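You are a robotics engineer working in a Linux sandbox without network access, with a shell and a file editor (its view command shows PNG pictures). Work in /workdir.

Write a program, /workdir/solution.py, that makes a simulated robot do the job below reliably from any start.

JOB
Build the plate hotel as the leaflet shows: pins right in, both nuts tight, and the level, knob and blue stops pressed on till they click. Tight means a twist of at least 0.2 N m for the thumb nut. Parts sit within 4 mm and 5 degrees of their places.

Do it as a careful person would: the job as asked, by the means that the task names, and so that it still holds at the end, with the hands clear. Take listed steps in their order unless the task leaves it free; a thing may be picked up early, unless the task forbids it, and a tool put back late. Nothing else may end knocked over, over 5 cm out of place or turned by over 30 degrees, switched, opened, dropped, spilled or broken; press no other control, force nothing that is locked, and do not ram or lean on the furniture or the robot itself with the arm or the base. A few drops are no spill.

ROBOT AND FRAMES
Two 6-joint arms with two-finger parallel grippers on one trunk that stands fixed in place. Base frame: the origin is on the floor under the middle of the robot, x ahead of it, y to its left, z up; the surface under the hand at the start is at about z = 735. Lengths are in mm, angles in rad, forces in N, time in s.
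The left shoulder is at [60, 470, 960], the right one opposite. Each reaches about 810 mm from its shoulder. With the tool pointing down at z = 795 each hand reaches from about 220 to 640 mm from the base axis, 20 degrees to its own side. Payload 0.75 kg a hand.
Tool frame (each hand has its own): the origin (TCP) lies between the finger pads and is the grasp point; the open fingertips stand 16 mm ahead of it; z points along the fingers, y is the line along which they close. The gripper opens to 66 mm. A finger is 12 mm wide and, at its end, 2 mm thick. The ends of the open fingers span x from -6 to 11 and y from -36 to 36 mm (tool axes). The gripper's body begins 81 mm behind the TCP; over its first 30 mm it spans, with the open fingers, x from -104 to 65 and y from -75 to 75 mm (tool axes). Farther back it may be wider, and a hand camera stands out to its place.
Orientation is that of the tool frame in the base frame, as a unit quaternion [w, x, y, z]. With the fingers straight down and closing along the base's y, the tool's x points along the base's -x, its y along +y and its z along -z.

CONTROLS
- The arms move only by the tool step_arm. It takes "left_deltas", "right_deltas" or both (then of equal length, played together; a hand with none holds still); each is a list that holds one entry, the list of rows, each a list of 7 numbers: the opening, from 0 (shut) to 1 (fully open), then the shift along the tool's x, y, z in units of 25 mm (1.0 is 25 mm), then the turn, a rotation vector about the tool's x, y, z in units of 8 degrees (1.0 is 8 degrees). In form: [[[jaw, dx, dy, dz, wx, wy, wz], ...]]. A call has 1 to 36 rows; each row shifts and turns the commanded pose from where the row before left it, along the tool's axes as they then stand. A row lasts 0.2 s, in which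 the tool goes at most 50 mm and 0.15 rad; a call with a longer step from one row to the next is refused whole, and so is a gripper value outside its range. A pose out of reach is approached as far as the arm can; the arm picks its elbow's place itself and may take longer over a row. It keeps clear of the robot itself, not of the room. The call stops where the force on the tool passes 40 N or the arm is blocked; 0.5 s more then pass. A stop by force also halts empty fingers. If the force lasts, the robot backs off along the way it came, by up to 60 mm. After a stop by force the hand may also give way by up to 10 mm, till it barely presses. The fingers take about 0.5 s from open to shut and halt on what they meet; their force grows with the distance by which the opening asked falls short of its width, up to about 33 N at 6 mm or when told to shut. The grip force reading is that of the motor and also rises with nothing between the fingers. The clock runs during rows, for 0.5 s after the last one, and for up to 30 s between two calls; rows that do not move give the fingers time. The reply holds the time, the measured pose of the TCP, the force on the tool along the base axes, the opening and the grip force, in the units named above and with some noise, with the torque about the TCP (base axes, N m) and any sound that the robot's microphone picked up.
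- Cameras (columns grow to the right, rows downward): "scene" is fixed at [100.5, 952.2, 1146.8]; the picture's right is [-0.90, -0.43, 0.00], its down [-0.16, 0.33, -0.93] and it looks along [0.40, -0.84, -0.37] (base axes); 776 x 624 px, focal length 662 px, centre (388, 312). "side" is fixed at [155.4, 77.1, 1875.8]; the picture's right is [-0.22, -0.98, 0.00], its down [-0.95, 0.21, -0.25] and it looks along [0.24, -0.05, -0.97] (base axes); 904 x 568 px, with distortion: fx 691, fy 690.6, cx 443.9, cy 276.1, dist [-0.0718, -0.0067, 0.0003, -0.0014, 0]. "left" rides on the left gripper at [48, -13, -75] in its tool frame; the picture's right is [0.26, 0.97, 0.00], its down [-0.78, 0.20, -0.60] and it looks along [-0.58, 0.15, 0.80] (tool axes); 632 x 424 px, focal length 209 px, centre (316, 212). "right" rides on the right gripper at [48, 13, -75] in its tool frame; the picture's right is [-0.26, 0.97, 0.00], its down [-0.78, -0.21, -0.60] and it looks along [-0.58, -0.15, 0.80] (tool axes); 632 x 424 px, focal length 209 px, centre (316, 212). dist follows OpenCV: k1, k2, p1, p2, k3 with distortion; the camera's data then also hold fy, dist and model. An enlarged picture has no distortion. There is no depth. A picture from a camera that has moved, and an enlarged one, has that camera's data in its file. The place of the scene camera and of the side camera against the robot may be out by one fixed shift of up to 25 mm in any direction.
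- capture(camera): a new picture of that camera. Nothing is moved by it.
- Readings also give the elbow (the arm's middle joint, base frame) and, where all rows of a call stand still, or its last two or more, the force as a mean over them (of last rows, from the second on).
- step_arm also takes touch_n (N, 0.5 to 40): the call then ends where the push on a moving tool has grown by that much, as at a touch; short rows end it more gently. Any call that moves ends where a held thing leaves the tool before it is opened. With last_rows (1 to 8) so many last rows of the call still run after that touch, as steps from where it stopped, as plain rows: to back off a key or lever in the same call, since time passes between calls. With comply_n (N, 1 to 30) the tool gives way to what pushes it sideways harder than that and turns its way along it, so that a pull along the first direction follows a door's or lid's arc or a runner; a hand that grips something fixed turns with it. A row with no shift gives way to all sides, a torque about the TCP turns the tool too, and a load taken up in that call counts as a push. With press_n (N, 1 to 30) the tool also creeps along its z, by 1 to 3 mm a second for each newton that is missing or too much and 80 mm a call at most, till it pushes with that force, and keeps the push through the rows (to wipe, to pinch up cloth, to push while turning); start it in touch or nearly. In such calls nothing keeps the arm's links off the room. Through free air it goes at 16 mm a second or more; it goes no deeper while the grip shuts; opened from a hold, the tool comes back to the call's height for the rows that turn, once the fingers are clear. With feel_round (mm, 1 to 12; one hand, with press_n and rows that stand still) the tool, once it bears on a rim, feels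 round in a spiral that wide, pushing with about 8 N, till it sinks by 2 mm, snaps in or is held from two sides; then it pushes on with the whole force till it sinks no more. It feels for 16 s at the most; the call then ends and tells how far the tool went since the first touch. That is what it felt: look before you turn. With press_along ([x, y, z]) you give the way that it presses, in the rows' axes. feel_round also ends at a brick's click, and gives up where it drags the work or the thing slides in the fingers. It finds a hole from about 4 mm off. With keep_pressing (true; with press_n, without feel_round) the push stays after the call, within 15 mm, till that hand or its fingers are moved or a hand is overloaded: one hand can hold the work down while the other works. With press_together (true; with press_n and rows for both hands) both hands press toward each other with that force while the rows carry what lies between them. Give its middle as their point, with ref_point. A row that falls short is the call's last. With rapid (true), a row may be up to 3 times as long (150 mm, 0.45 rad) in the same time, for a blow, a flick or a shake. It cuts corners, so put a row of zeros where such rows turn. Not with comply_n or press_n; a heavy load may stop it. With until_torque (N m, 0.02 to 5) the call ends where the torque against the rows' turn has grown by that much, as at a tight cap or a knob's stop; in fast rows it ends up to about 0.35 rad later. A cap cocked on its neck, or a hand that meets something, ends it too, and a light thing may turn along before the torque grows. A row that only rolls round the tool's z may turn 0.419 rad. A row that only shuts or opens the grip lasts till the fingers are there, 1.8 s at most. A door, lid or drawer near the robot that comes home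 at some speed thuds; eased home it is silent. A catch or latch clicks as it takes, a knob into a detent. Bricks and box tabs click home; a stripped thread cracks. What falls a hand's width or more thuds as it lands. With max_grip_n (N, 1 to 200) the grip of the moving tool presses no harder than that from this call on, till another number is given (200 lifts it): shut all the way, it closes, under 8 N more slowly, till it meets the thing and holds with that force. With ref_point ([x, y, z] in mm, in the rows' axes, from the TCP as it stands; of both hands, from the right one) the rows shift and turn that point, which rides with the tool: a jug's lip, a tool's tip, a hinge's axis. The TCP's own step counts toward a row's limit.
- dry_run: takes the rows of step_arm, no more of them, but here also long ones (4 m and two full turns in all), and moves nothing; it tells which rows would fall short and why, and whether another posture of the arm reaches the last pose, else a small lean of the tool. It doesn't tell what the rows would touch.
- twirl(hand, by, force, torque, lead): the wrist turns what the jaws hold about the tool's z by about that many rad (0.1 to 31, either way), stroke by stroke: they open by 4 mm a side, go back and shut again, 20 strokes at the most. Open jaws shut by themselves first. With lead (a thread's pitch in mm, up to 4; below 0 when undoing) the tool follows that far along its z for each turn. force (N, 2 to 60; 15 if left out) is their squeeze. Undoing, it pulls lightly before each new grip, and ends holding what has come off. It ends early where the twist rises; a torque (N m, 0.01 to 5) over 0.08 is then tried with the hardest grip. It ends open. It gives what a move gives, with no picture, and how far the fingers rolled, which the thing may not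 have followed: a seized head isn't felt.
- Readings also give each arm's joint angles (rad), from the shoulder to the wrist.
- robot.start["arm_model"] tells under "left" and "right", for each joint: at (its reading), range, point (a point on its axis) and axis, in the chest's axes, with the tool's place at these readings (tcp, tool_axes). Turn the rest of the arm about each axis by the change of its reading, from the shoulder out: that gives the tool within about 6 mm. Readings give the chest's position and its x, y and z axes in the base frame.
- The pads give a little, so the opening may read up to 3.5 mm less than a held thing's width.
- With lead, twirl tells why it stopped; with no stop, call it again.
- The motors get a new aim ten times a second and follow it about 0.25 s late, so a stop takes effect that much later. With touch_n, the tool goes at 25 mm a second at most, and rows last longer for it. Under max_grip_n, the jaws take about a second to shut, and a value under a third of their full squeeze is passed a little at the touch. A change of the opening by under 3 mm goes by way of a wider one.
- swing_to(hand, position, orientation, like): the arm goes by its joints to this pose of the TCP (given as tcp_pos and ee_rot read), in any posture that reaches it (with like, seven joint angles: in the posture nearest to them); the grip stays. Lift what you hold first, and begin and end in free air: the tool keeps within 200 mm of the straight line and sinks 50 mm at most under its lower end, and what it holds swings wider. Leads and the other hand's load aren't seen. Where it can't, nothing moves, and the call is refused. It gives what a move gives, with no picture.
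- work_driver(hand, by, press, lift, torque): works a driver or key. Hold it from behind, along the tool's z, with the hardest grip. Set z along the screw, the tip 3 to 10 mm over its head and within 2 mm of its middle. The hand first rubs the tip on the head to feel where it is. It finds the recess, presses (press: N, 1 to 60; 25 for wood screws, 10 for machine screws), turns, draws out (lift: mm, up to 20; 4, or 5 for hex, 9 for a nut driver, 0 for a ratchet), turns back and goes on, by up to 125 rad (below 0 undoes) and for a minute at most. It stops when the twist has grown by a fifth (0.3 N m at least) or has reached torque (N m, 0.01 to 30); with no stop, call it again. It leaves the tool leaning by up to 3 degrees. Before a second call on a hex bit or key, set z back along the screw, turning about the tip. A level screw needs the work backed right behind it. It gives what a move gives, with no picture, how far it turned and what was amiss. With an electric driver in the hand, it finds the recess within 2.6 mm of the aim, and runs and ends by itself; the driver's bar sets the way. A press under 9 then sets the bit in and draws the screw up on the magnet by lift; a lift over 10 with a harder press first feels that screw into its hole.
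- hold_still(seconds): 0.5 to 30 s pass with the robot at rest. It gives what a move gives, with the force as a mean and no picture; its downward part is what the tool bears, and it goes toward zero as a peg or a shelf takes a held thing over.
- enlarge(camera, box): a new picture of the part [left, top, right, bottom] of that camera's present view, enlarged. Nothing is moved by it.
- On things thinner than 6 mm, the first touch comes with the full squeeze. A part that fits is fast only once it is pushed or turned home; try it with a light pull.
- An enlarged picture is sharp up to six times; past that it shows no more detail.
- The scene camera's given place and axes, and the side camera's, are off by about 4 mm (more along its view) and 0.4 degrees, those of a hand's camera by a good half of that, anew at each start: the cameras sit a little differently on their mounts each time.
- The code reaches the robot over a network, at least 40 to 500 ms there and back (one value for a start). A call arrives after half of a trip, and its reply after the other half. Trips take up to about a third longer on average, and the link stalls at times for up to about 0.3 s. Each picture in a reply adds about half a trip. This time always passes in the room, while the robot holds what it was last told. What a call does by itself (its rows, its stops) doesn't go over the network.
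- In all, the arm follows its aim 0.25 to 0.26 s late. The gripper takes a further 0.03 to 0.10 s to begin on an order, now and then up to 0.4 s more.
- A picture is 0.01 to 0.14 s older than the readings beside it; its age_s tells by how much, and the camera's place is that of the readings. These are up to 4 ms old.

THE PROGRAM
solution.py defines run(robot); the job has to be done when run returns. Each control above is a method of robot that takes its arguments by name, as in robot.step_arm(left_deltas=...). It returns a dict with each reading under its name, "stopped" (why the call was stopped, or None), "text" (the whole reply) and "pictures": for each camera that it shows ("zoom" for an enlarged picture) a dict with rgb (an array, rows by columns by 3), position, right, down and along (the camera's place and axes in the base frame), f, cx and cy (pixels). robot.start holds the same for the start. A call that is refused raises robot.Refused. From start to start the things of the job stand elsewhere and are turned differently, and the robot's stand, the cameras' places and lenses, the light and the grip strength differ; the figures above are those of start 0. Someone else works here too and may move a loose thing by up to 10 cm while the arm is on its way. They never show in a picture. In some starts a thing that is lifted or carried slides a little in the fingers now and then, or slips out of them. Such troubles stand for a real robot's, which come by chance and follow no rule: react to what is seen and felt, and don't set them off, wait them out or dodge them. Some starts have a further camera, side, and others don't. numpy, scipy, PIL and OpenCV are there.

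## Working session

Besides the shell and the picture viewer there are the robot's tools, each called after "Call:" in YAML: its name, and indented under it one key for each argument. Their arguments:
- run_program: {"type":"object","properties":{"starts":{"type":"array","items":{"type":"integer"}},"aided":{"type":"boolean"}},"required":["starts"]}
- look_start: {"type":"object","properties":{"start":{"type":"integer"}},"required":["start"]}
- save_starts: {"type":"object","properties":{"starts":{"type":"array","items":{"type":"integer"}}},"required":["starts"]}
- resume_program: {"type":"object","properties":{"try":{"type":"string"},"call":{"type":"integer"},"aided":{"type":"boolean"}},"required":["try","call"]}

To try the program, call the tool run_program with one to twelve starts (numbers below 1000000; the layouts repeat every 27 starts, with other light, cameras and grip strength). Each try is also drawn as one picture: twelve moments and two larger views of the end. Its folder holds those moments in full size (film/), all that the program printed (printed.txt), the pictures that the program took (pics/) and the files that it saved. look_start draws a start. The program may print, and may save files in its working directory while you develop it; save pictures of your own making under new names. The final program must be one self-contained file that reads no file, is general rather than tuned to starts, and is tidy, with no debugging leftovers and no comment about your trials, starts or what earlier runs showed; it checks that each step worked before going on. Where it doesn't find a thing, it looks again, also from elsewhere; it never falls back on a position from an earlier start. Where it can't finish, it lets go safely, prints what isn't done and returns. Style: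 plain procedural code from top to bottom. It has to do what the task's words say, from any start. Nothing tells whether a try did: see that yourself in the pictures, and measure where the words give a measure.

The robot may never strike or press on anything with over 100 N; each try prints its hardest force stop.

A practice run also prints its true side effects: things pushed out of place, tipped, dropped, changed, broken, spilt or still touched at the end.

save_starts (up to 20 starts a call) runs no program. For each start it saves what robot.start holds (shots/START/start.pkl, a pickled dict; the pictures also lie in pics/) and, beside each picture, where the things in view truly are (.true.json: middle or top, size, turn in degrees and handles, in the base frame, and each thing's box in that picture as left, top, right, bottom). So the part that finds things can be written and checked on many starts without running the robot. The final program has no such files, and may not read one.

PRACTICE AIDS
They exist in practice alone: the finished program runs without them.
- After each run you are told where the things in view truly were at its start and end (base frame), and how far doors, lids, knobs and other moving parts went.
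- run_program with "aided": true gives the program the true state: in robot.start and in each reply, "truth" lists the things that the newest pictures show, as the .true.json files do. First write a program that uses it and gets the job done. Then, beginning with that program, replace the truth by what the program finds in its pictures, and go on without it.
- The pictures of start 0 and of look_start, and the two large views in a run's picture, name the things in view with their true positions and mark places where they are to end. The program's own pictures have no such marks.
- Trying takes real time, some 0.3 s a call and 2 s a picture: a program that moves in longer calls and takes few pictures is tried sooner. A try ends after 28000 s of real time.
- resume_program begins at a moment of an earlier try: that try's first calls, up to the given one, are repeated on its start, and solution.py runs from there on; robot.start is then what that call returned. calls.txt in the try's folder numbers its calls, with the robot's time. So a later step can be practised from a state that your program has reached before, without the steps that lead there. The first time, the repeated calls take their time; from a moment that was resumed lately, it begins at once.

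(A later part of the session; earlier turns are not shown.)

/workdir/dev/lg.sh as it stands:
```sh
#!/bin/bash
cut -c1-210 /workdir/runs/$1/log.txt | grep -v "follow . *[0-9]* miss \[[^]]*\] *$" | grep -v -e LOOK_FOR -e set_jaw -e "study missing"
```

```bash
cd /workdir; cat src/h_look.py src/i_find.py
```

```text
# ---------------------------------------------------------------- looking

def shoot(arm, part=None):
    """A picture from the hand's camera, or an enlarged part of it."""
    if part is None:
        raw = listen(room.robot.capture(camera=arm.name))["pictures"][arm.name]
    else:
        raw = listen(room.robot.enlarge(camera=arm.name, box=[int(v) for v in part]))["pictures"]["zoom"]
    picture = make_picture(raw)
    miss = twist_of(inv(tool_pose(arm, arm.q)) @ picture.pose @ inv(arm.mount))
    J = jacobian(arm, arm.q) * np.array([1, 1, 1, 600, 600, 600])[:, None]
    set_joints(arm, arm.q + J.T @ np.linalg.solve(J @ J.T + 100 * np.eye(6), miss * [1, 1, 1, 600, 600, 600]))
    return picture


def frame_round(arm, points, margin):
    """The part of the camera's view that holds these points and a margin in mm."""
    X = apply(inv(place(arm.camera)), points)
    X = X[in_picture(arm.lens, X, -60)]
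    if not len(X):
        return None
    uv, slack = project(arm.lens, X), margin * arm.lens.f / X[:, 2:]
    lo, hi = np.maximum((uv - slack).min(0), 0), np.minimum((uv + slack).max(0), arm.lens.size)
    half = arm.lens.size * np.clip(((hi - lo) / arm.lens.size).max(), 0.2, 1) / 2
    middle = np.clip((lo + hi) / 2, half, arm.lens.size - half)
    return None if half[0] > 0.42 * arm.lens.size[0] else [*(middle - half), *(middle + half)]


def blockers_for(arm, thing, camera):
    """What may hide the thing from the arm's camera, as seen from there."""
    other, back = other_arm(arm), inv(camera)
    tool = camera @ inv(arm.camera.local)
    carried = tool @ inv(place(arm.tool))
    found = [(shape, back @ T, 0.8) for shape, T in finger_bodies(tool, arm.width)]
    found += [(shape, back @ T, 8) for shape, T in arm_bodies(other, other.q, other.width)]
    return found + [(t.shape, back @ (carried if rides_on(t, arm.tool) else np.eye(4)) @ place(t), 0.3)
                    for t in room.things if t is not thing and t.kind != "unseen"]


def fit_from_coarse(pictures, shape, start, Z, S, blockers, slack):
    """Fits in ever sharper pictures, as wide at first as the prior (Z, S) asks for, up to slack mm."""
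    fit, bodies = Record(pose=start, cov=S, match=0.0, count=0, score=0.0, proof=0.0), [(shape, np.eye(4))]
    sharpest = max(p.f for p in pictures)
    for usable in [p for p in pictures if p.f < 0.4 * sharpest], pictures:
        edges = edges_in_view(usable, bodies, fit.pose, (), 12)
        if len(edges):
            picture = max(usable, key=lambda p: p.f)
            J = edge_geometry(picture, edges, fit.pose)[2]
            doubt = 1.5 * np.sqrt(np.percentile(((J @ fit.cov) * J).sum(1), 80))
            first = np.clip(min(doubt, slack * np.median(norm(J[:, :3], axis=1))), 2.5, 14)
            fit = fit_pose(usable, bodies, fit.pose, S, blockers, np.geomspace(first, 1, 4 if first < 5 else 6), Z)
    return fit


def fit_noise(shape, Z, f):
    """What one fit can be off by, however many edges agree: most along the line of sight."""
    size, middle = norm(shape.hi - shape.lo), middle_of(shape)
    sight = Z[:3, :3].T @ apply(Z, middle)
    blur = 0.08 + 0.25 * norm(sight) / f
    noise = np.diag([blur ** 2] * 3 + [(2 * blur / size) ** 2] * 3)
    noise[:3, :3] += np.outer(sight, sight) * (1.5 * blur / size) ** 2
    return adjoint(shift(middle)) @ noise @ adjoint(shift(middle)).T


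def fit_thing(arm, pictures, thing, slack=10, thorough=False):
    """Fits the thing to the pictures, near where it is believed to be."""
    shape, blockers = thing.shape, blockers_for(arm, thing, place(arm.camera))
    Z, H = relative(thing, arm.camera)
    S = H @ room.cov @ H.T + fit_noise(shape, Z, max(p.f for p in pictures))
    fit = fit_from_coarse(pictures, shape, Z, Z, S, blockers, slack)
    for _ in range(2 * thorough):
        start = slide_to_fit(pictures[0], shape, fit.pose, blockers, S) if fit.match < 0.92 else fit.pose
        if np.abs(apply(start, [shape.lo, shape.hi]) - apply(fit.pose, [shape.lo, shape.hi])).max() < 1:
            break
        fit = max(fit, fit_from_coarse(pictures, shape, start, Z, S, blockers, 1.2), key=lambda fit: fit.score)
    fit.H, fit.S, fit.change = H, S, twist_of(inv(Z) @ fit.pose)
    fit.surprise = fit.change @ inv(S) @ fit.change
    return fit


def observe(arm, pictures, thing, least=0.55):
    """Whether the thing is where it is believed to be; if so, that is taken in. None if out of sight."""
    fit = fit_thing(arm, pictures, thing)
    if fit.count < 12:
        return None
    if fit.match < least or fit.surprise > 40:
        return False
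    correct(fit.H, fit.S, fit.change, fit.cov)
    return True


def calibrate_camera(arm, picture):
    """Finds how the camera sits on the hand, from the fingers in its picture."""
    Z, H = relative(arm.tool, arm.camera)
    S = H @ room.cov @ H.T + np.diag(np.square([0.15, 0.15, 0.2, 0.001, 0.001, 0.001]))
    fit = fit_pose([picture], finger_bodies(np.eye(4), arm.width), Z, S, (), (10, 8, 6, 4, 3, 2, 1.4, 1.4))
    if fit.match > 0.5:
        correct(H, S, twist_of(inv(Z) @ fit.pose), fit.cov)
    arm.lens = Record(f=picture.f, centre=picture.centre, size=picture.size)


def views_of(arm, point, distance, leans, across):
    """Joint angles that put the point into the clear half of the picture, the handiest first."""
    hold = inv(arm.camera.local @ pose(rot_x(0.45)) @ shift(0, 0, distance))
    found = []
    for lean, heading, roll in itertools.product(radians(leans), range(12), range(12)):
        ray = pose(rot_z(heading * pi / 6) @ rot_y(pi - lean) @ rot_z(roll * pi / 6), point)
        q = joints_for(arm, ray @ hold) if lean > 0 or heading == 0 else None
        if q is not None:
            askew = 0 if across is None else 1 - ray[:3, 0] @ across
            found.append((awkwardness(q) + 2 * lean + 0.15 * np.abs(q - arm.q).sum() + 6 * askew, q))
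    return [q for _, q in sorted(found, key=lambda item: item[0])]


def shows_from(arm, q, thing):
    """Whether little hides the thing from the camera at these joint angles."""
    camera = true_pose(arm, q) @ arm.camera.local
    points = apply(inv(camera) @ place(thing), (skin_of(thing.shape) + middle_of(thing.shape)) / 2)
    return unhidden(points, blockers_for(arm, thing, camera)).mean() > 0.85


def go_and_view(arm, point, distance, leans=(0, 15, 30, 45), across=None, thing=None):
    """Brings the camera to where it sees the point, and the thing if one is given.

    The picture's right is along across, if that is given. Empty fingers open, to hide less.
    """
    obstacles, arm.jaw = gather(surroundings(arm)), arm.jaw if load_of(arm) else OPEN
    for q in views_of(arm, point, distance, leans, across):
        if (clearance(arm, q, max(arm.jaw, arm.width), obstacles, 30) >= 30
                and (thing is None or shows_from(arm, q, thing)) and travel(arm, q)):
            return True
    return False


def look_over(arm, points, margin):
    """The camera's whole view and, if the points fill little of it, an enlargement of them."""
    part = frame_round(arm, points, margin)
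    return [shoot(arm)] + ([] if part is None else [shoot(arm, part)])


def shoot_clear_half(arm):
    width, height = arm.lens.size
    return [shoot(arm, (left * width, 0, (left + 0.55) * width, 0.55 * height)) for left in (0, 0.45)]
# ---------------------------------------------------------------- finding things on the table

KIT = {"foot": 1, "leaflet": 1, "nest": 4, "upright": 2, "bar": 1, "target": 1,
       "knob": 1, "level": 1, "pin": 2, "stop": 4, "post": 1, "nut": 2}
COLOURS = {"knob": "red", "level": "green", "pin": "yellow", "stop": "blue", "post": "dark", "nut": "dark"}
SEARCH = {"foot": ((0, 2 * pi), [0]), "leaflet": ((-2, -1.1), [0]), "bar": ((0, pi), [0]),
          **dict.fromkeys(("nest", "upright"), ((0, pi), [0, pi])),
          "pin": ((0, pi), [a + b for a in (0, pi) for b in (0, 0.4, -0.4)]),
          **dict.fromkeys(("post", "target"), ((0, pi), [0, 0.5, -0.5]))}
WHOLE_TABLE = 530, 0, 750


def table_points(arm, uv, height=TABLE):
    """Where the rays through these pixels meet a level plane; far away for those that miss it."""
    camera = place(arm.camera)
    rays = np.c_[(uv - arm.lens.centre) / arm.lens.f, np.ones(len(uv))] @ camera[:3, :3].T
    return camera[:3, 3] + rays * (camera[2, 3] - height) / np.maximum(-rays[:, 2:], 0.05)


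def ground_under(points):
    """The height of the table, or of the foot's plate, below each of these points."""
    on_plate = [(np.abs(apply(inv(place(foot)), points)[:, :2]) < (165, 100)).all(1) for foot in things_of("foot")]
    return TABLE + 14 * sum(on_plate, np.zeros(len(points)))


def colour_classes(tone, bench):
    """How well each pixel fits each class of colour, judged against the blue of the table."""
    red, green, blue = np.moveaxis(tone, 2, 0)
    light, warm, fresh = (red + green + blue) / 3, red - blue, green - (red + blue) / 2
    bluish = bench & (warm < np.percentile(warm[bench], 12) + 0.07)
    warm, fresh = warm - np.median(warm[bluish]), fresh - np.median(fresh[bluish])
    plain = (bench & (np.abs(warm) < 0.07)).astype(np.float32)
    total, weight = [cv2.blur(m, (121, 121)) for m in (plain * light, plain)]
    light = light - (total + 0.02 * np.median(light[bluish])) / (weight + 0.02)
    table = ramp(np.abs(warm), 0.17, 0.09) * ramp(light, 0.3, 0.15) * ramp(light, -0.9, -0.6)
    return dict(table=table, solid=1 - table, blue=ramp(warm, -0.1, -0.3),
                dark=ramp(light, -0.25, -0.55) * ramp(warm, 0, 0.12) * ramp(warm, 0.8, 0.6),
                red=ramp(warm, 0.5, 0.8) * ramp(fresh, -0.08, -0.2),
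                green=ramp(warm, 0.15, 0.35) * ramp(fresh - 0.5 * warm, -0.17, -0.08) * ramp(fresh, 0.04, 0.12),
                yellow=ramp(warm, 0.4, 0.65) * ramp(fresh, -0.06, 0.04) * ramp(fresh - 0.5 * warm, -0.08, -0.17))


def ground_in_view(arm, height):
    """Masks of the camera's view: where the ground of this height could show, and which of that is the bench."""
    camera, size = place(arm.camera), tuple(int(v) for v in arm.lens.size)
    uv = np.stack(np.meshgrid(np.arange(1.5, size[0], 4), np.arange(1.5, size[1], 4)), -1)
    points = table_points(arm, uv.reshape(-1, 2), height)
    free = unhidden(apply(inv(camera), points + 2 * EZ), blockers_for(arm, None, camera))
    free &= ground_under(points) == height
    bench = free & (np.abs(points[:, :2] - (530, 0)) < (360, 620)).all(1)
    return [cv2.resize(m.reshape(uv.shape[:2]).astype(np.uint8), size) for m in (free, bench)]


def edge_map(picture):
    slope = norm([cv2.Sobel(picture.tone, -1, dx, 1 - dx, scale=1 / 8) for dx in (0, 1)], axis=(0, 3))
    return cv2.dilate(ramp(slope, 0.02, 0.06), np.ones((5, 5)))


def colour_maps(arm, pictures):
    """The classes of colour and the edges over the camera's whole view.

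    "free" marks where the table could show, and "bare" where it or the foot's plate should show no edge.
    """
    (free, bench), (plate, _) = ground_in_view(arm, TABLE), ground_in_view(arm, TABLE + 14)
    bare = cv2.erode(free, np.ones((5, 5))) | cv2.erode(plate, np.ones((5, 5)))
    maps = {"free": np.zeros(free.shape, np.float32)}
    for picture in pictures:
        scale = arm.lens.f / picture.f
        M = np.c_[np.eye(2) * scale, arm.lens.centre - picture.centre * scale]
        tone, edge = [cv2.warpAffine(image, M, free.shape[::-1], flags=cv2.INTER_NEAREST)
                      for image in (picture.tone, edge_map(picture))]
        shown = tone[..., 0] > 0
        if bench[shown].sum() > 500:
            for name, image in dict(colour_classes(tone, shown & (bench > 0)), edge=edge, free=free, bare=bare).items():
                maps.setdefault(name, 0 * maps["free"])[shown] = image[shown]
    return maps


def probes_of(thing, rest):
    """Pairs of a colour and points of a resting thing that show it: first inside it, then beside it."""
    kind, shape, back = thing.kind, thing.shape, inv(rest)
    large = kind in ("foot", "leaflet")
    margin, top = (7, 70) if large else (5, np.inf)
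    points = np.random.RandomState(0).uniform(shape.lo - 2 * margin, shape.hi + 2 * margin, (20000, 3))
    depth, feet = depth_outside(shape, points), apply(back, apply(rest, points) * (1, 1, 0))
    covered = sight_blocked(shape, apply(back, 1e4 * EZ), feet, 0.8 * margin).any(1)
    rim = np.minimum(points - shape.lo, shape.hi - points)[:, shape.hi - shape.lo > 100].min(1, initial=99)
    points = apply(rest, points)
    low = (points[:, 2] > 0) & (points[:, 2] < top)
    inside = points[(depth < -1) & low & ((rim > 5) & (rim < 16) if large else True)]
    beside = points[(depth > margin) & (depth < 1.5 * margin) & low & ~covered]
    probes = [(COLOURS.get(kind, "solid"), inside[:40]), ("table", beside[:40])]
    return probes + [("dark", points[(depth < 0) & (points[:, 2] > 22)][:24])] * (kind == "foot")


def map_values(arm, image, points):
    """The image's values at rows of points in the room; zero outside it."""
    uv = project(arm.lens, apply(inv(place(arm.camera)), points)).astype(np.float32)
    return np.vstack([cv2.remap(image, uv[k:k + 30000], None, cv2.INTER_NEAREST) for k in range(0, len(uv), 30000)])


def likely_spots(arm, maps, probes, turns, near, count):
    """The places and turns on the table where the probes best fit the colours; near is (x, y, radius)."""
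    colour, inside = probes[0]
    size = norm(inside[:, :2], axis=1).max()
    step = np.clip(size / 20, 2.5, 7)
    grid = np.stack(np.meshgrid(*[np.arange(c - near[2], c + near[2], step) for c in near[:2]], [TABLE]), -1)
    grid = grid.reshape(-1, 3)
    grid[:, 2] = ground_under(grid)
    nearby = cv2.dilate(maps[colour] * maps["free"], np.ones((9, 9) if size > 60 else (1, 1)))
    grid = grid[(np.abs(grid[:, :2] - (530, 0)) < (360, 720)).all(1)
                & (map_values(arm, nearby, grid[:, None] + np.percentile(inside[:, 2], 25) * EZ)[:, 0] > 0.4)]
    if not len(grid):
        return []
    turns = np.arange(*turns, np.clip(2.2 * step / size, 0.07, 0.4))
    scores = np.ones((len(turns), len(grid)))
    for colour, points in probes:
        image = (maps[colour] - 0.6) * maps["free"]
        scores *= [1 + map_values(arm, image, grid[:, None] + points @ rot_z(a).T).mean(1) / 0.6 for a in turns]
    found = []
    while len(found) < count and scores.max() > 1.25:
        a, k = np.unravel_index(scores.argmax(), scores.shape)
        found.append(pose(rot_z(turns[a]), grid[k]))
        scores[:, norm(grid - grid[k], axis=1) < 20 + size / 3] = 0
    return found


def set_on_table(thing, T, doubt):
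    """Believes the thing to rest at T, give or take doubt in mm and a hundredth of that in rad.

    One that has fallen may be propped up.
    """
    thing.parent, thing.local = None, T
    propped = [norm(thing.shape.hi - thing.shape.lo) / 20, 0.08, 0.08] if thing.fallen else [0.3, 0.003, 0.003]
    level = [5, 0.04, 0.04] if thing.kind == "leaflet" else propped
    loosen(thing, spread_at(upright_frame(thing), [doubt, doubt, *level, doubt / 100]), 0)


def rate_guess(arm, pictures, maps, thing, spot, rest, probes):
    """Fits the thing as resting near the spot; the fit's merit is zero if it is not there."""
    kind, shape = thing.kind, thing.shape
    set_on_table(thing, spot @ rest, 30)
    fit = fit_thing(arm, pictures, thing, np.clip(norm(shape.hi) / 20, 3, 10))
    fit.guess, T = thing.local, thing.local @ twist_pose(fit.change)
    inside, beside = [apply(T @ inv(rest), points)[None] for _, points in probes[:2]]
    shown = map_values(arm, maps["free"], np.hstack([inside, inside, beside])).mean()
    filled = map_values(arm, maps[probes[0][0]], inside).mean()
    others = gather([body_of(t) for t in room.things if t.kind not in ("unseen", "stand") and not rides_on(t, thing)
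                     and (kind, t.kind) != ("target", "holder")])
    least = 0.4 if thing.fallen else {"foot": 0.6, "leaflet": 0.6, "nest": 0.75, "upright": 0.75}.get(kind, 0.88)
    sound = (fit.match > 0.72 and fit.count > 15 and fit.surprise < 30 and filled > (0.25 if thing.fallen else 0.45 * shown)
             and shown > least and gap([(shape, T)], others, 0) > -4)
    fit.merit = sound * (fit.proof if thing.fallen else fit.match ** 2 * fit.score)
    if room.verbose: print('   ',kind, spot[:3, 3], round(yaw_of(spot), 2), rest[2,:3].round(1), 'match',round(fit.match, 2), fit.count, round(fit.score), round(fit.proof,1), 'sur',round(fit.surprise, 1),'shown', round(shown, 2),'filled',round(filled,2),sound)
    return fit


def resting_guesses(arm, pictures, maps, thing, near):
    """Yields the best fit of the thing, as it is laid out on the table, for each likely spot."""
    rest = KINDS[thing.kind].rest
    probes = probes_of(thing, rest)
    turns, flips = SEARCH.get(thing.kind, ((0, 0.01), [0]))
    for spot in likely_spots(arm, maps, probes, turns, near, 3):
        yield max((rate_guess(arm, pictures, maps, thing, spot @ pose(rot_z(a)), rest, probes) for a in flips),
                  key=lambda fit: fit.merit)


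def fallen_guesses(arm, pictures, maps, thing, near):
    """The fits of the thing in all ways that it may have fallen, the best first."""
    kind, maps, fits = KINDS[thing.kind], dict(maps, free=maps["bare"]), []
    for rest in [kind.rest] + kind.falls:
        edges = facing_edges(thing.shape, apply(inv(rest), 1e4 * EZ))
        outline = apply(rest, edges[edges[:, 13] > 0, :3])
        probes = [probes_of(thing, rest)[0], ("edge", outline[np.linspace(0, len(outline) - 1, 60).astype(int)])]
        flips = 2 if np.ptp(outline) > 100 else 1 if len(kind.turns) == 24 and abs(rest[2, 2]) > 0.9 else 8
        for spot in likely_spots(arm, maps, probes, (0, 2 * pi if flips > 1 else 0.01), near, 3):
            fits += [rate_guess(arm, pictures, maps, thing, spot @ pose(rot_z(2 * pi * k / flips)), rest, probes)
                     for k in range(flips)]
    return sorted(fits, key=lambda fit: -fit.merit)


def find_in_view(arm, pictures, thing, near=WHOLE_TABLE):
    """Looks for a missing thing in these pictures."""
    maps = colour_maps(arm, pictures)
    guesses = fallen_guesses if thing.fallen else resting_guesses
    for fit in guesses(arm, pictures, maps, thing, near) if "table" in maps else ():
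        if fit.merit > 0:
            set_on_table(thing, fit.guess, 30)
            correct(fit.H, fit.S, fit.change, fit.cov)
            room.missing.remove(thing)
            room.things.append(thing)
            return True
    return False


def lose(thing):
    thing.built = False
    room.things.remove(thing)
    room.missing.append(thing)


def make_sure(arm, thing):
    """Finds a fallen thing anew from close by. False if it was a mistake."""
    middle, size = centre_of(thing), norm(thing.shape.hi - thing.shape.lo)
    if thing.fallen and any(go_and_view(arm, middle, distance + 0.7 * size, (30, 45, 60), thing=thing)
                            for distance in (110, 200)):
        pictures = look_over(arm, apply(place(thing), skin_of(thing.shape)), 15 + size / 6)
        lose(thing)
        return find_in_view(arm, pictures, thing, (*middle[:2], 20 + size / 2))
    return True


def study(arm, near=WHOLE_TABLE):
    """Follows up the known things in the camera's view and looks for the missing ones."""
    pictures = shoot_clear_half(arm)
    for thing in sorted(room.things, key=lambda t: -norm(t.shape.hi)):
        if thing.kind in KIT and thing.kind != "leaflet":
            observe(arm, pictures, thing, 0.65)
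    found = []
    for kind in KIT:
        found += itertools.takewhile(lambda thing: find_in_view(arm, pictures, thing, near),
                                     [t for t in room.missing if t.kind == kind])
    for thing in found:
        make_sure(arm, thing)


SURVEY = [((480, 130), 430, (0, 15, 30), 0), ((330, 280), 420, (0, 15), 0), ((660, 280), 400, (0, 15, 30), 0),
          ((470, 60), 300, (45,), 1), ((470, 60), 300, (45,), -1)]
SECOND_LOOKS = [((x, y), 330, (0, 15, 30), quarter) for quarter in (0, 2)
                for x, y in ((700, 480), (300, 480), (500, 450), (290, 80), (720, 100), (520, 200))]


def scan(arm, views, needed=None):
    """Studies the table from these views on the arm's side, all of them or while needed() holds."""
    for (x, y), distance, leans, quarter in views:
        if needed is None or needed():
            across = rot_z(arm.side * quarter * pi / 2) @ EY
            if go_and_view(arm, (x, -arm.side * y, TABLE), distance, leans, across):
                study(arm)


def look_for(kinds):
    """Searches the table for the missing things of these kinds."""
    def needed():
        return any(t.kind in kinds for t in room.missing)
    for views, arm in itertools.product((SECOND_LOOKS[:6], SURVEY[:3] + SECOND_LOOKS[6:]), room.arms[::-1]):
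        if needed():
            park(other_arm(arm))
            scan(arm, views, needed)
    return not needed()


def survey():
    """Finds the kit and, from seeing it in many postures, the arms' offsets."""
    unseen = add_thing("unseen", None, np.eye(4))
    for arm in room.arms:
        park(other_arm(arm))
        scan(arm, SURVEY)
    look_for(KIT)
    room.things.remove(unseen)
    mark_bench()


def mark_bench():
    """Takes the ground that the kit covers as safe to put things on."""
    points = np.vstack([apply(place(t), skin_of(t.shape)) for t in room.things if t.kind in KIT] + [[450, 0, 0]])
    room.bench = points[:, :2].min(0), points[:, :2].max(0)
```

```bash
cd /workdir; cat dev/harness.py; cat dev/mk.sh dev/build.py dev/x_drop3.py dev/tp.py dev/allplan.sh dev/snaps.py
```

```text
# ================= development harness
import pickle as _pk, time as _time, os as _os, re as _re, sys as _sys
np.set_printoptions(precision=2,suppress=True,linewidth=250)
class _Bot:
    def __init__(s,r,n=0): s.r=r;s.n=n;s.start=r.start;s.Refused=r.Refused;s.t=0;s.last=None
    def __getattr__(s,k):
        f=getattr(s.r,k)
        def g(**kw):
            if k=='step_arm': _maybe_drop(kw)
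            o=f(**kw);s.truth=o.get('truth') or vars(s).get('truth');s.n+=1;s.t=o.get('clock',s.t)
            if k not in('capture','enlarge'):
                s.last=o
                extra=[l for l in o['text'].split('\n') if l.strip() and not _re.match(r'(clock|left_|right_|chest|stops so far|(left|right) joints allow)',l)]
                if o.get('stopped') or extra: LOG('   reply',[e.replace('; the commanded pose is now the measured one','')[:90] for e in extra] or o.get('stopped'))
            return o
        return g
_drop={};_rs=np.random.RandomState(int(_time.time()*1e3)%2**31)
def _maybe_drop(kw):
    """Opens the fingers for a moment at a random row of a carry, to practise what follows a drop."""
    fr=_sys._getframe(2);names=[]
    while fr: names.append(fr.f_code.co_name);fr=fr.f_back
    if not _drop.get('armed') or not ('carry' in names or ('take' in names and 'grasp' not in names and _rs.rand()<0.12)): return
    for arm in room.arms:
        rows=kw.get(arm.name+'_deltas',[[]])[0]
        if len(rows)>4 and load_of(arm):
            k=_rs.randint(2,len(rows)-1) if 'carry' in names else len(rows)-2
            for r in rows[k:k+2]: r[0]=min(1,(arm.width+7)/OPEN)
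            del rows[k+3:]
            rows+=[[0.,0,0,0,0,0,0]]*min(3,36-len(rows));_drop.clear();_drop['done']=arm;LOG('TEST DROP',load_of(arm)[0].kind,'row',k,'in',[n for n in names if n in('carry','take')])
_tr0=take_reply
def take_reply(reply):
    if _drop.pop('done',None): reply['stopped']='test drop'
    return _tr0(reply)
def SHOT(tag,arm,pictures,**more):
    import copy
    shapes=[(t,t.shape) for t in room.things+room.missing]
    for t,_ in shapes: t.shape='T' if t.shape is TARGET_IN_HOLDER else None
    _os.makedirs('dumps',exist_ok=True)
    _pk.dump(dict(room={k:v for k,v in vars(room).items() if k!='robot'},arm=arm.name,truth=vars(room.robot).get('truth'),pictures=[(cv2.imencode('.png',p.rgb)[1],p.f,p.centre) for p in pictures],**more),open(f'dumps/{room.robot.n:04d}_{tag}.pkl','wb'))
    for t,s in shapes: t.shape=s
_logf=None;_depth=[0];_ims=[]
def LOG(*a):
    global _logf
    if _logf is None: _logf=open('log.txt','a')
    print(f'[{room.robot.n} {room.robot.t:.0f}]',' '*_depth[0],*a,file=_logf,flush=True)
def CK(tag=''):
    d={k:v for k,v in vars(room).items() if k!='robot'}
    _pk.dump(d,open(f'ck_{room.robot.n}.pkl','wb'));LOG('CHECKPOINT',room.robot.n,tag)
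def _wrap(name,pre=None,post=None):
    f=globals().get(name)
    if f is None: return
    def g(*a,**k):
        c=pre(*a,**k) if pre else None
        _depth[0]+=1
        try: r=f(*a,**k)
        finally: _depth[0]-=1
        if post: post(r,c,*a,**k)
        return r
    globals()[name]=g
def _draw(arm,p,things):
    im=(255*(p.rgb/255.)**0.75).astype(np.uint8).copy();c=place(arm.camera)
    for t in things:
        T=inv(c)@place(t);S=edges_in_view([p],[(t.shape,np.eye(4))],T,blockers_for(arm,t,c),7)
        if len(S):
            w=edge_equations([p],S,T,1)[2]
            for u,ww in zip(project(p,apply(T,S[:,:3])),w): cv2.circle(im,(int(u[0]*8),int(u[1]*8)),7,(0,255,0) if ww>0.4 else (255,0,0),-1,cv2.LINE_AA,3)
    return im
_seen={}
def _post_fu(r,c,arm,pictures,thing,*a,**k):
    Z=inv(c)@relative(thing,arm.camera)[0];m=middle_of(thing.shape)
    f=_lastfits[-3:]
    LOG('see',thing.kind,r,'moved',(place(thing)[:3,:3]@(apply(Z,m)-m)).round(1),round(np.degrees(norm(turn_vector(Z))),1),'n',f[0].count,' '.join(f'{x.match:.2f}/{x.score:.0f}/{x.surprise:.0f}' for x in f));_lastfits.clear()
    n=room.robot.n
    if _seen.get('n')!=n: _seen.update(n=n,things=[])
    _seen['things'].append(thing)
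    if thing.kind in DUMP:
        _os.makedirs('obs',exist_ok=True);p=pictures[-1]
        _pk.dump((cv2.imencode('.png',p.rgb)[1],p.f,p.centre,relative(thing,arm.camera)[0],[(next((k for k in KINDS if KINDS[k].shape is s),-1 if s is FINGERS[-1] else 1 if s is FINGERS[1] else None),T,m) for s,T,m in blockers_for(arm,thing,place(arm.camera))],r),open(f'obs/{thing.kind}_{n:04d}.pkl','wb'))
    if OVERLAYS:
        _os.makedirs('ov',exist_ok=True)
        cv2.imwrite(f'ov/{n:04d}.jpg',np.hstack([_draw(arm,p,_seen['things']) for p in pictures])[...,::-1],[1,88])
_lastfits=[]
def _showplan(plan):
    f=lambda o:f"lean {np.degrees(lean_of(o.poses[0])):.0f} az {np.degrees(np.arctan2(o.poses[0][1,2],o.poses[0][0,2])):.0f} cam {'low' if o.poses[0][2,0]<0 else 'top'} c {o.cost:.1f}+{o.total-o.cost:.1f}"
    return f"{plan.part.kind}@{centre_of(plan.part)[:2].round()} {plan.arm.name} -> {seat_pose(plan.seat)[:3,3].round()} | pick {f(plan.pick)} | put {f(plan.put)} | total {plan.total:.1f}"
_cur={}
def _off():
    p=_cur.get('plan')
    return (f'off {offset_of(p).round(1)} rot {np.degrees(turn_vector(inv(seat_pose(p.seat)@p.put.symmetry)@place(p.part)@p.pick.symmetry)).round(1)} w {p.arm.width:.1f} F {np.array(room.robot.last[p.arm.name+"_force"]).round()} Mz {room.robot.last[p.arm.name+"_moment"][2]}' if p and p.part.parent is p.arm.tool and norm(offset_of(p))<100 else '')
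def _post_follow(r,c,arm,path):
    a,b=true_pose(arm,path[-1]),place(arm.tool)
    LOG('follow',arm.name[0],'' if r else 'STOPPED',len(path),'miss',(b[:3,3]-a[:3,3]).round(1),_off())
    _pk.dump((arm.name,c,path,arm.q,arm.strain,room.robot.last[arm.name+'_force'],room.robot.last[arm.name+'_moment'],room.robot.t,[t.kind for t in load_of(arm)]),open('moves.pkl','ab'))
def instrument():
    _wrap('fit_thing',None,lambda r,c,*a,**k:_lastfits.append(r))
    _wrap('follow_up',lambda arm,p,t,*a,**k:relative(t,arm.camera)[0],_post_fu)
    _wrap('plan_next',lambda *a:(CK(a[0][0].kind),_time.process_time())[1],lambda r,c,*a:(LOG('PLAN',r and _showplan(r),f'{_time.process_time()-c:.1f}s'),_cur.update(plan=r)))
    _wrap('move_part',lambda p:(p.seat.parent is None and 'put_aside' in [_sys._getframe(k).f_code.co_name for k in(2,3)] and (CK('aside'),LOG('PLAN ASIDE',_showplan(p))),_cur.update(plan=p)))
    _wrap('haul',lambda f,h:(CK('haul'),LOG('HAUL from',place(f)[:2,3].round(),np.degrees(yaw_of(place(f))).round(),[(x.point[:2].round(),len(x.path)-2,np.degrees(lean_of(x.grip)).round()) for x in h])),lambda r,c,f,h:LOG('HAULED to',place(f)[:2,3].round(),np.degrees(yaw_of(place(f))).round()))
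    _wrap('play',None,lambda r,c,m,**k:len(m)>1 and LOG('play',r,[(np.array(room.robot.last[a.name+'_force']).round(),(place(a.tool)[:3,3]-true_pose(a,a.goal)[:3,3]).round(),a.width) for a,_ in m]))
    _wrap('plan_stroke',lambda n:CK('screw'),lambda r,c,n:LOG('STROKE',r.arm.name,len(r.turns),np.degrees(lean_of(r.grip))))
    _wrap('press_in_again',lambda p:(CK('again'),_cur.update(plan=getattr(p,'plan',None))))
    _wrap('follow',lambda arm,p:(arm.q,arm.aim-arm.q),_post_follow)
    for n in ('bear_on','press','relax','set_jaw'): _wrap(n,None,lambda r,c,arm,*a,n=n,**k:_sys._getframe(2).f_code.co_name in('follow','relax') or LOG(n,r,f'w {arm.width:.1f}',_off()))
    for n in ('take','grasp','carry','insert','push_home','look_for','look_again','survey','screw_down','height_of_nut','give_up','press_in_again','is_done','release'): _wrap(n,None,lambda r,c,*a,n=n,**k:LOG(n.upper(),r))
    for n in ('travel','glide'): _wrap(n,None,lambda r,c,*a,n=n,**k:r or LOG(n,'FAILED'))
    _wrap('make_sure',None,lambda r,c,arm,t:t.fallen and LOG('MAKE_SURE',t.kind,r))
    _wrap('search_round',lambda arm,t,p:LOG('SEARCH_ROUND',t.kind,np.round(p)),lambda r,c,arm,t,p:LOG('SEARCH_ROUND done',t in room.things))
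    _wrap('find_in_view',lambda arm,p,t,near=WHOLE_TABLE:t.fallen and SHOT('find_'+t.kind,arm,p,near=near),
          lambda r,c,arm,p,t,*a:(t.fallen or (r and a and a[0]!=WHOLE_TABLE)) and LOG('FOUND' if r else 'not found',t.kind,*([centre_of(t).round(),'up',(place(t)@inv(KINDS[t.kind].rest))[2,:3].round(1),'yaw',round(np.degrees(yaw_of(place(t))))] if r else [])))
    _wrap('study',None,lambda r,c,*a:LOG('study missing',[t.kind for t in room.missing]))
_s0=steps;UPTO=99
def steps():
    for k,s in enumerate(_s0()):
        if k>=UPTO: return
        yield s
_run0=run
def run(robot):
    import traceback
    instrument();bot=_Bot(robot)
    try:
        if RESUME:
            vars(room).update(_pk.load(open(RESUME,'rb')));bot.n=int(_re.findall(r'ck_(\d+)',RESUME)[0]);room.robot=bot
            for a in room.arms:
                if not hasattr(a,'goal'):
                    sg,bd=sag_and_band(a.q);a.strain=np.clip((a.lead-np.array([0, -15.5, -7, 0, 0, 0]) / 1e3)/a.band,-1,1);a.goal=a.q;a.aim=a.q+sg+bd*a.strain
            for t in room.things+room.missing:
                t.shape=TARGET_IN_HOLDER if t.kind=='target' and len(t.shape.corners)>1 else KINDS[t.kind].shape
            q0=[a.q for a in room.arms];take_reply(robot.start)
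            for a,q in zip(room.arms,q0):
                if np.abs(a.q-q).max()>0.012: LOG('RESUME DIFFERS',a.name,a.q-q);stand_easy(a)
            EXPERIMENT()
        else:
            room.robot=bot;_run0(bot)
    except SystemExit: pass
    except Exception: print(traceback.format_exc()[-900:])
    CK('end');print('calls',bot.n,'t',round(bot.t),'built',sum(t.built for t in room.things))
EXPERIMENT=lambda:build()
DUMP=();RESUME=None;OVERLAYS=True
#!/bin/bash
# usage: dev/mk.sh [checkpoint.pkl] [extra python text]
cd /workdir
echo "RESUME=$( [ -n "$1" ] && echo "'/workdir/runs/$1'" || echo None )" > /tmp/cfg.py
echo "$2" >> /tmp/cfg.py
python dev/build.py dev/harness.py /tmp/cfg.py
import sys,glob
def source(): return '\n\n\n'.join(open(f).read().strip('\n') for f in sorted(glob.glob('/workdir/src/*.py')))+'\n'
if __name__=='__main__':
    s=source()
    for f in sys.argv[1:]: s+='\n\n'+open(f).read()
    open('/workdir/solution.py','w').write(s);compile(s,'solution.py','exec');print(len(s.split('\n')),'lines')

OVERLAYS=False;P_DROP=0.2
_mp1=move_part
def move_part(plan):
    _drop.clear()
    if _rs.rand()<P_DROP and not plan.part.fallen: _drop['armed']=1
    _mp1(plan);_drop.clear()
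def build():
    if not (things_of("foot") and make_room(things_of("foot")[0])): return print('no room')
    for name,seats in steps():
        if not fill(seats):
            print('NOT DONE',name,room.robot.n);LOG('NOT DONE',name)
            if name in('uprights','tie bar','lower nests','post'): return
            room.missing[:]=[]
import sys
exec(open('dev/t_plan.py').read().rsplit("if __name__",1)[0])
cd /workdir
export OMP_NUM_THREADS=1
timeout 560 python dev/t_plan.py 0 $1 > /tmp/p1.txt 2>&1 &
timeout 560 python dev/t_plan.py 0 $2 > /tmp/p2.txt 2>&1; wait; cat /tmp/p1.txt /tmp/p2.txt
import sys,re,glob
for d in sys.argv[2:]:
  for f in sorted(glob.glob(f'/workdir/runs/{d}/log.txt')):
    out=None;snd=''
    for l in open(f):
        m=re.search(r'\[(\d+).*PLAN (\w+)@.*?\] (\w+) -> \[(.*?)\].*put lean (\S+) az (\S+)',l)
        if m or 'CHECKPOINT' in l and 'end' in l:
            if out and len(out)>1: print(' '.join(out)[:230])
            out=[f'{f.split("/")[-2][1:].replace("_start","/"):>6s} {m[1]:>4s} {m[2]:5s}{m[3][0]} {m[5]:>2s}'] if m and m[2] in sys.argv[1] and float(m[4].split()[2])>745 else None
        elif out:
            m=re.search(r'heard: ([^\']*)',l)
            if m: snd+=m[1].upper()
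            m=re.search(r'(follow|bear_on|press|relax|set_jaw|GRASP).*?(off \[(.*?)\].*F \[(.*?)\])?( Mz.*)?$',l)
            if m and (snd or m[1] in('bear_on','press','relax') and m[2]):
                out.append(m[1][0]+(f'{float(m[3].split()[2]):.1f}/{float(m[4].split()[2]):.0f}' if m[2] else '')+snd);snd=''
```

```bash
cd /workdir; python dev/snaps.py level '035_*' '033_*' '032_*' '031_*'; echo; python dev/snaps.py knob '035_*' '033_*'; echo;  python dev/snaps.py stop '035_*' | head -40
```

```text
 35/29 1101 levell 37 b1.4/4 b0.0/9SNAP r0.1/-0
 35/31 1082 levell  8 b1.8/4 b0.9/6 p0.8/9 p0.7/17 p0.6/26 p0.2/28 p-1.5/27 r-1.6/-1 f17.1/-4POP b1.7/4 b0.4/8 p0.4/12 p0.4/20 p0.2/25 p-0.1/27 p-0.8/29 r-0.6/-2POP sSNAP b0.3/7 p0.3/15 p0.2/22 p0.1/26 p-0.6/28 p-2.7/28 r-2.8/1 f1
 35/34 1055 levell 37 b2.0/2 b0.8/8SNAP r1.4/-1POP b1.6/4SNAP b1.0/6 r1.0/1
 35/35 1452 levell 37 b0.8/5SNAP b0.8/11 r0.8/3
 35/37  937 levell 37 b0.8/3SNAP b0.8/6 r0.9/-3
 35/40 1087 levell 45 b0.9/9 r0.8/5
 35/40 1109 levell 52 b0.1/2SNAP b-0.4/6 r-0.3/2
 33/17  208 levell 38 f37.0/2THUD
 31/26  979 levell 37 b-0.1/3 b-1.6/-4 p-1.8/9 p-1.9/17 p-1.9/22 p-1.7/30 p-1.7/35 r-1.1/-0 b1.6/6 b1.3/8 p-1.6/5 p-1.7/17 p-1.8/21 p-1.9/28 p-1.9/32 r-1.7/-2 b2.6/8 b2.4/8 p2.2/12 p1.7/16 p0.1/22 p-1.3/1 p-1.5/33 r-1.3/1 b1.1/6 b
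 31/26 1224 levell 45 b2.7/11 b2.4/14 p2.5/14 p2.5/18 p2.5/24 p2.5/27 p2.4/36 r2.5/1 b2.6/8 b2.3/11 p2.3/13 p2.2/18 p2.2/24 p2.2/27 p2.2/34 r2.3/2 b2.8/12 b2.4/1 p2.4/11 p2.4/17 p2.3/22 p2.4/27 p2.3/33 r2.4/1 b3.1/7 r3.0/-1 b2.5/1
 31/27 1096 levell 37 b1.6/4 b1.2/5 p-3.2/4SNAP r-3.9/-1
 31/36  973 levell 37 b1.5/5 b1.1/5 p-3.3/5SNAP r-3.5/-2
 31/38 1309 levell 37 b-1.2/3 b-3.8/-3SNAP r-3.3/2POP f15.5/-3POP b1.5/6 b0.9/8 p-3.3/3SNAP r-3.5/-2

 35/29  605 knob l 45 b12.6/9 r13.8/0 b8.8/-0 b2.8/2 p1.2/12SNAP r1.1/-4 b-2.5/-0 p-1.0/-0 r-1.4/1 b-1.4/-4 p-1.0/-5 r-1.8/-2
 35/31  594 knob l 45 b7.7/1 b1.8/2 p0.4/11SNAP r0.6/-3 b-1.5/-1 p-1.3/-1 r-1.2/0 b-0.7/-4 p-0.5/-8 r-0.8/-2
 35/34  592 knob l 45 f40.6/-1THUD
 35/34  611 knob r 38 b7.6/1 b1.7/3 p0.4/11SNAP r0.4/-4 b-0.7/3 p-0.3/-3 r-0.4/-2
 35/35  595 knob l 45 b5.3/2 b1.6/4 p0.6/13SNAP r0.6/3 b-0.2/2 p-0.1/-5 r-0.2/1 b-1.3/-3 p-1.1/-3 r-0.6/-2
 35/37  524 knob l 45 b8.3/1 b1.5/2 p0.7/13SNAP r0.8/-2 b-2.0/-3 p-1.3/-3 r-0.2/-1
 35/40  635 knob l 45 b10.3/2 r9.8/-3 b9.5/2 r9.4/-3 b5.9/1 b1.0/5 p-0.1/12SNAP r0.3/-1 b0.2/1 p0.8/-7 r0.2/-1 b-1.6/-1 p-0.4/-0 r-0.6/-1

 35/29  769 stop r  2 b5.2/2 b0.4/3 p-2.3/5SNAP r-1.6/0
 35/29  801 stop l  1 b2.4/1 b-0.1/3 p-4.0/9SNAP r-2.4/2
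 35/29  957 stop l  7 b2.9/2 b0.5/4 p-4.1/10SNAP r-3.3/4
 35/29  989 stop r 15 b4.2/2 b-0.5/3 p-2.5/5SNAP r-1.4/1
 35/31  767 stop l  1 f38.4/-0THUD
 35/31  788 stop l 15 b4.2/2 b-0.5/4 p-4.4/8SNAP r-4.0/2
 35/31  820 stop r  7 b3.9/2 b-1.4/4SNAP r-1.9/2
 35/31  996 stop r 23 b4.2/3 b-0.3/4 p-3.6/8SNAP r-2.6/4
 35/34  752 stop r  2 b4.8/2 b-0.3/4 p-3.3/6SNAP r-2.9/2
 35/34  783 stop l  1 b5.9/4 b0.6/3 p-3.0/7SNAP r-1.8/2
 35/34  932 stop l 23 fTHUD
 35/34  951 stop l 30 b4.0/0 b0.5/3 p-4.0/8SNAP r-2.4/2
 35/34  982 stop r 44 b7.0/3 b1.6/2 b-0.9/4SNAP r-1.0/1
 35/35  759 stop r  2 b3.9/2 b-0.3/3 p-3.4/8SNAP r-2.6/4
 35/35 1041 stop l  2 b10.7/15 r12.0/8 b5.2/18THUD f13.5/1THUD, THUD b3.1/-0 b-1.0/5SNAP r-1.0/3
 35/35 1269 stop r 24 b2.4/2 b-1.1/4SNAP r-1.1/1
 35/37  639 stop r  2 b4.1/2 b-0.9/4SNAP r-1.0/2
 35/37  690 stop l  2 b4.4/2 b0.4/4 p-2.8/7SNAP r-2.6/2
 35/37  827 stop l  2 b6.9/2 b0.5/2 p-2.6/6SNAP r-1.1/-1
 35/37  858 stop r 24 b3.7/1 b-0.9/3SNAP r-1.1/2
 35/40  821 stop l 16 b2.6/1 b-1.6/4 p-4.2/6SNAP r-2.8/2
 35/40  852 stop r 30 b4.0/2 b0.1/4 p-3.1/7SNAP r-2.7/2
 35/40  974 stop l 30 b4.4/2 b-0.3/4 p-3.9/7SNAP r-2.9/3
 35/40 1005 stop r 47 b3.9/1 b-0.1/4SNAP r-0.1/-0
```

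```bash
cd /workdir; cat dev/t_plan.py; cat dev/dumps.py; cat dev/ev.sh dev/sh.sh; cat dev/t_fall2.py
```

```text
exec(open('dev/t_find.py').read().split("if __name__")[0]);exec(open('dev/plan_pic.py').read())
PARK=np.array([-0.25, -0.6, 1.9, 0, 1.3, 0])
def world(s,foot=None):
    st=pickle.load(open(f'shots/{s}/start.pkl','rb'));set_up(Record(start=st))
    for a in room.arms: set_joints(a,PARK)
    for t in truths(s):
        k=names[t['name']];c=t['centre'];R=rot_z(radians(t['yaw']))
        m=[u for u in room.missing if u.kind==k]
        if not m: continue
        T=pose(R,(c[0],c[1],TABLE))@KINDS[k].rest;m[0].local=T
        m[0].local=shift(*(np.array(c)-centre_of(m[0]))[:2],0)@T
        room.missing.remove(m[0]);room.things.append(m[0])
    extra=pickle.load(open('data/extra.pkl','rb')).get(int(s)%27)
    if extra is None:
        y=0
        extra=[('leaflet',pose(rot_z(-pi/2),(690,290,TABLE))@KINDS['leaflet'].rest)]
        for k,p in(('knob',(560,400)),('level',(560,480)),('stop',(660,-250)),('stop',(640,-340)),('stop',(600,250)),('stop',(600,200))):
            for d in np.random.RandomState(1).normal(0,30,(50,2)):
                T=shift(*(p+d),TABLE)
                if gap([(KINDS[k].shape,T)],gather([body_of(t) for t in room.things]+[(KINDS[a].shape,b) for a,b in extra]),35)>=35: extra.append((k,T));break
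    for k,T in extra:
        m=[u for u in room.missing if u.kind==k]
        if m and all(norm(T[:2,3]-place(t)[:2,3])>20 for t in things_of(k)): m[0].local=T;room.missing.remove(m[0]);room.things.append(m[0])
    if foot is not None: things_of('foot')[0].local=foot
    mark_bench()
def show(plan):
    a=plan.arm;f=lambda o:f"lean {np.degrees(lean_of(o.poses[0])):.0f} az {np.degrees(np.arctan2(o.poses[0][1,2],o.poses[0][0,2])):.0f} cam {'low' if o.poses[0][2,0]<0 else 'top'} c {o.cost:.1f}+{o.total-o.cost:.1f}"
    return f"{plan.part.kind} w{plan.width} {a.name} | pick {f(plan.pick)} | put {f(plan.put)} | total {plan.total:.1f}"
log=[];ims=[];VERB=0
def press_in_again(p): pass
def look_for(k): return True
def is_done(p): return True
def move_part(plan):
    part,seat=plan.part,plan.seat
    if VERB: print(seat_pose(seat)[:3,3].round(),show(plan))
    if seat.parent is None: log.append(part.kind[:4]+'>')
    if plan.total>4: log.append(f'{part.kind}:{plan.total:.1f}')
    assert part in room.things;part.parent,part.local,part.built,part.shape=seat.parent,seat.local,seat.parent is not None,KINDS[part.kind].shape
def haul(foot,hands):
    n=min(len(h.path) for h in hands)-2;foot.local=way_of(foot)[n-1];log.append(f'haul{n}/{norm(hands[0].point-hands[1].point):.0f}')
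def sim(s,foot=None):
    world(s,foot);F=things_of('foot')[0];log.clear();t=time.process_time();head=f'{s} {place(F)[:2,3].round()} {np.degrees(yaw_of(place(F))):.0f}'
    if not make_room(F): log.append('ROOM FAIL')
    log.append('|');ims.append(plan_pic(s))
    for name,seats in steps():
        if not fill(seats):
            for seat in [x for x in seats if not part_in(x)]:
                k=seat.kind
                if things_of(k):
                    part=things_of(k)[0];log.append(f'{k}:FAIL@{centre_of(part)[:2].round()},{np.degrees(yaw_of(place(part))):.0f}')
                    part.parent,part.local,part.built=seat.parent,seat.local,True
                else: log.append(k+':none')
    print(head,' '.join(log),f'{time.process_time()-t:.0f}s',flush=True)
if __name__=='__main__':
    VERB=int(sys.argv[1])
    for s in sys.argv[2:]: sim(s)
    mont(ims,f'v/p{sys.argv[2]}.png',cols=2,w=675)
exec(open('/workdir/dev/dims2.py').read())
NAMES={'hotel foot':'foot','slotted upright':'upright','locking pin':'pin','plate nest':'nest','tie bar':'bar','target post':'post','camera target':'target','thumb nut':'nut','plate stop':'stop'}
def load_dump(f):
    d=pickle.load(open(f,'rb'));vars(room).update(d['room'])
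    for t in room.things+room.missing: t.shape=TARGET_IN_HOLDER if isinstance(t.shape,str) else KINDS[t.kind].shape
    room.things[:]=[t for t in room.things if not getattr(t,'ghost',0)]
    arm=next(a for a in room.arms if a.name==d['arm'])
    pics=[make_picture(dict(rgb=cv2.imdecode(png,1),f=fl,cx=c[0]+.5,cy=c[1]+.5,right=EX,down=EY,along=EZ,position=(0,0,0))) for png,fl,c in d['pictures']]
    return d,arm,pics
_ld=load_dump
def load_dump(f):
    r=_ld(f)
    for t in room.things+room.missing: t.fallen=getattr(t,'fallen',False)
    return r
#!/bin/bash
# events of a run; plans are shown only before trouble
/workdir/dev/lg.sh $1 | awk -F'[[ ]' -v a=${2:-0} -v b=${3:-99999} '$2>=a && $2<=b' | grep -E "PLAN|STROKE|reply|TEST DROP|FOUND|MAKE_SURE.*False|SEARCH_ROUND done F|NOT DONE|LOOK_AGAIN|GIVE_UP|FAILED|(TAKE|CARRY|INSERT|PUSH_HOME) False|end$" | grep -v -E "heard: (a )?snap'\]|twist|torque" | sed -E 's/ \| pick.*total/ t/; s/ +/ /g; s/\[ /[/g; s/\.( |\])/\1/g; s/ [0-9.]+s$//; s/^\[([0-9]+) [0-9]+\]/\1/' | cut -c1-110 | awk '/PLAN|STROKE/{if(p!="")n=n" "k; p=$0; k=$1":"substr($3,1,4); next} {if(n!="")print "  ok"n; n=""; if(p!="")print p; p=""; print "     "$0} END{print "  ok"n; if(p!="")print p}'
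#!/bin/bash
/workdir/dev/lg.sh $1 | awk -F'[[ ]' -v a=$2 -v b=$3 '$2>=a && $2<=b' | sed -E 's/ +/ /g; s/\[ /[/g; s/^\[([0-9]+) [0-9]+\]/\1/; s/ Mz .*//; s/follow [lr] [0-9]+ miss \[[^]]*\]/f/; s/ moved / /; s/\.( |\])/\1/g' | cut -c1-140 | grep -v -E "^[0-9]+ (f *|IS_DONE.*|CHECKPOINT.*|RELEASE.*)$"
exec(open('/workdir/dev/dumps.py').read())
c=pickle.load(open('data/cases.pkl','rb'))
def press_in_again(p): pass
def show(plan):
    f=lambda o:f"lean {np.degrees(lean_of(o.poses[0])):.0f} c {o.cost:.1f}+{o.total-o.cost:.1f}"
    return f"{plan.arm.name} -> {'table' if plan.seat.parent is None else 'seat'} {seat_pose(plan.seat)[:3,3].round()} t {plan.total:.1f}"
for k in sys.argv[1].split(','):
    for i,case in enumerate(c[k]):
        if len(sys.argv)>2 and str(i) not in sys.argv[2:]: continue
        for f in case['files']:
            d,arm,pics=load_dump(f);room.verbose=0
            thing=[t for t in room.missing if t.kind==k][-1];thing.fallen=True
            if not find_in_view(arm,pics,thing,(*case['at'][:2],220)): continue
            ghosts=[t for t in room.nodes if getattr(t,'ghost',0)]
            for t in ghosts: t.fallen=False;t.shape=KINDS[t.kind].shape
            room.things+=ghosts
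            seats=next([s for s in seats if not part_in(s)] for n,seats in steps() if any(not part_in(s) for s in seats))
            print(k,i,centre_of(thing).round(),'tilt',round(np.degrees(np.arccos((place(thing)@inv(KINDS[k].rest))[2,2]))),end=': ')
            for n in range(5):
                t0=time.time();got=[];move_part=got.append;advance([thing],seats);plan=got[0] if got else None
                if plan and plan.part is not thing:
                    print('aside',plan.part.kind,end=' || ');plan.part.local=plan.seat.home;continue
                print(plan and show(plan),f'{time.time()-t0:.0f}s',end=' || ',flush=True)
                if not plan or plan.seat.parent is not None: break
                thing.local=plan.seat.home
            print();break
```

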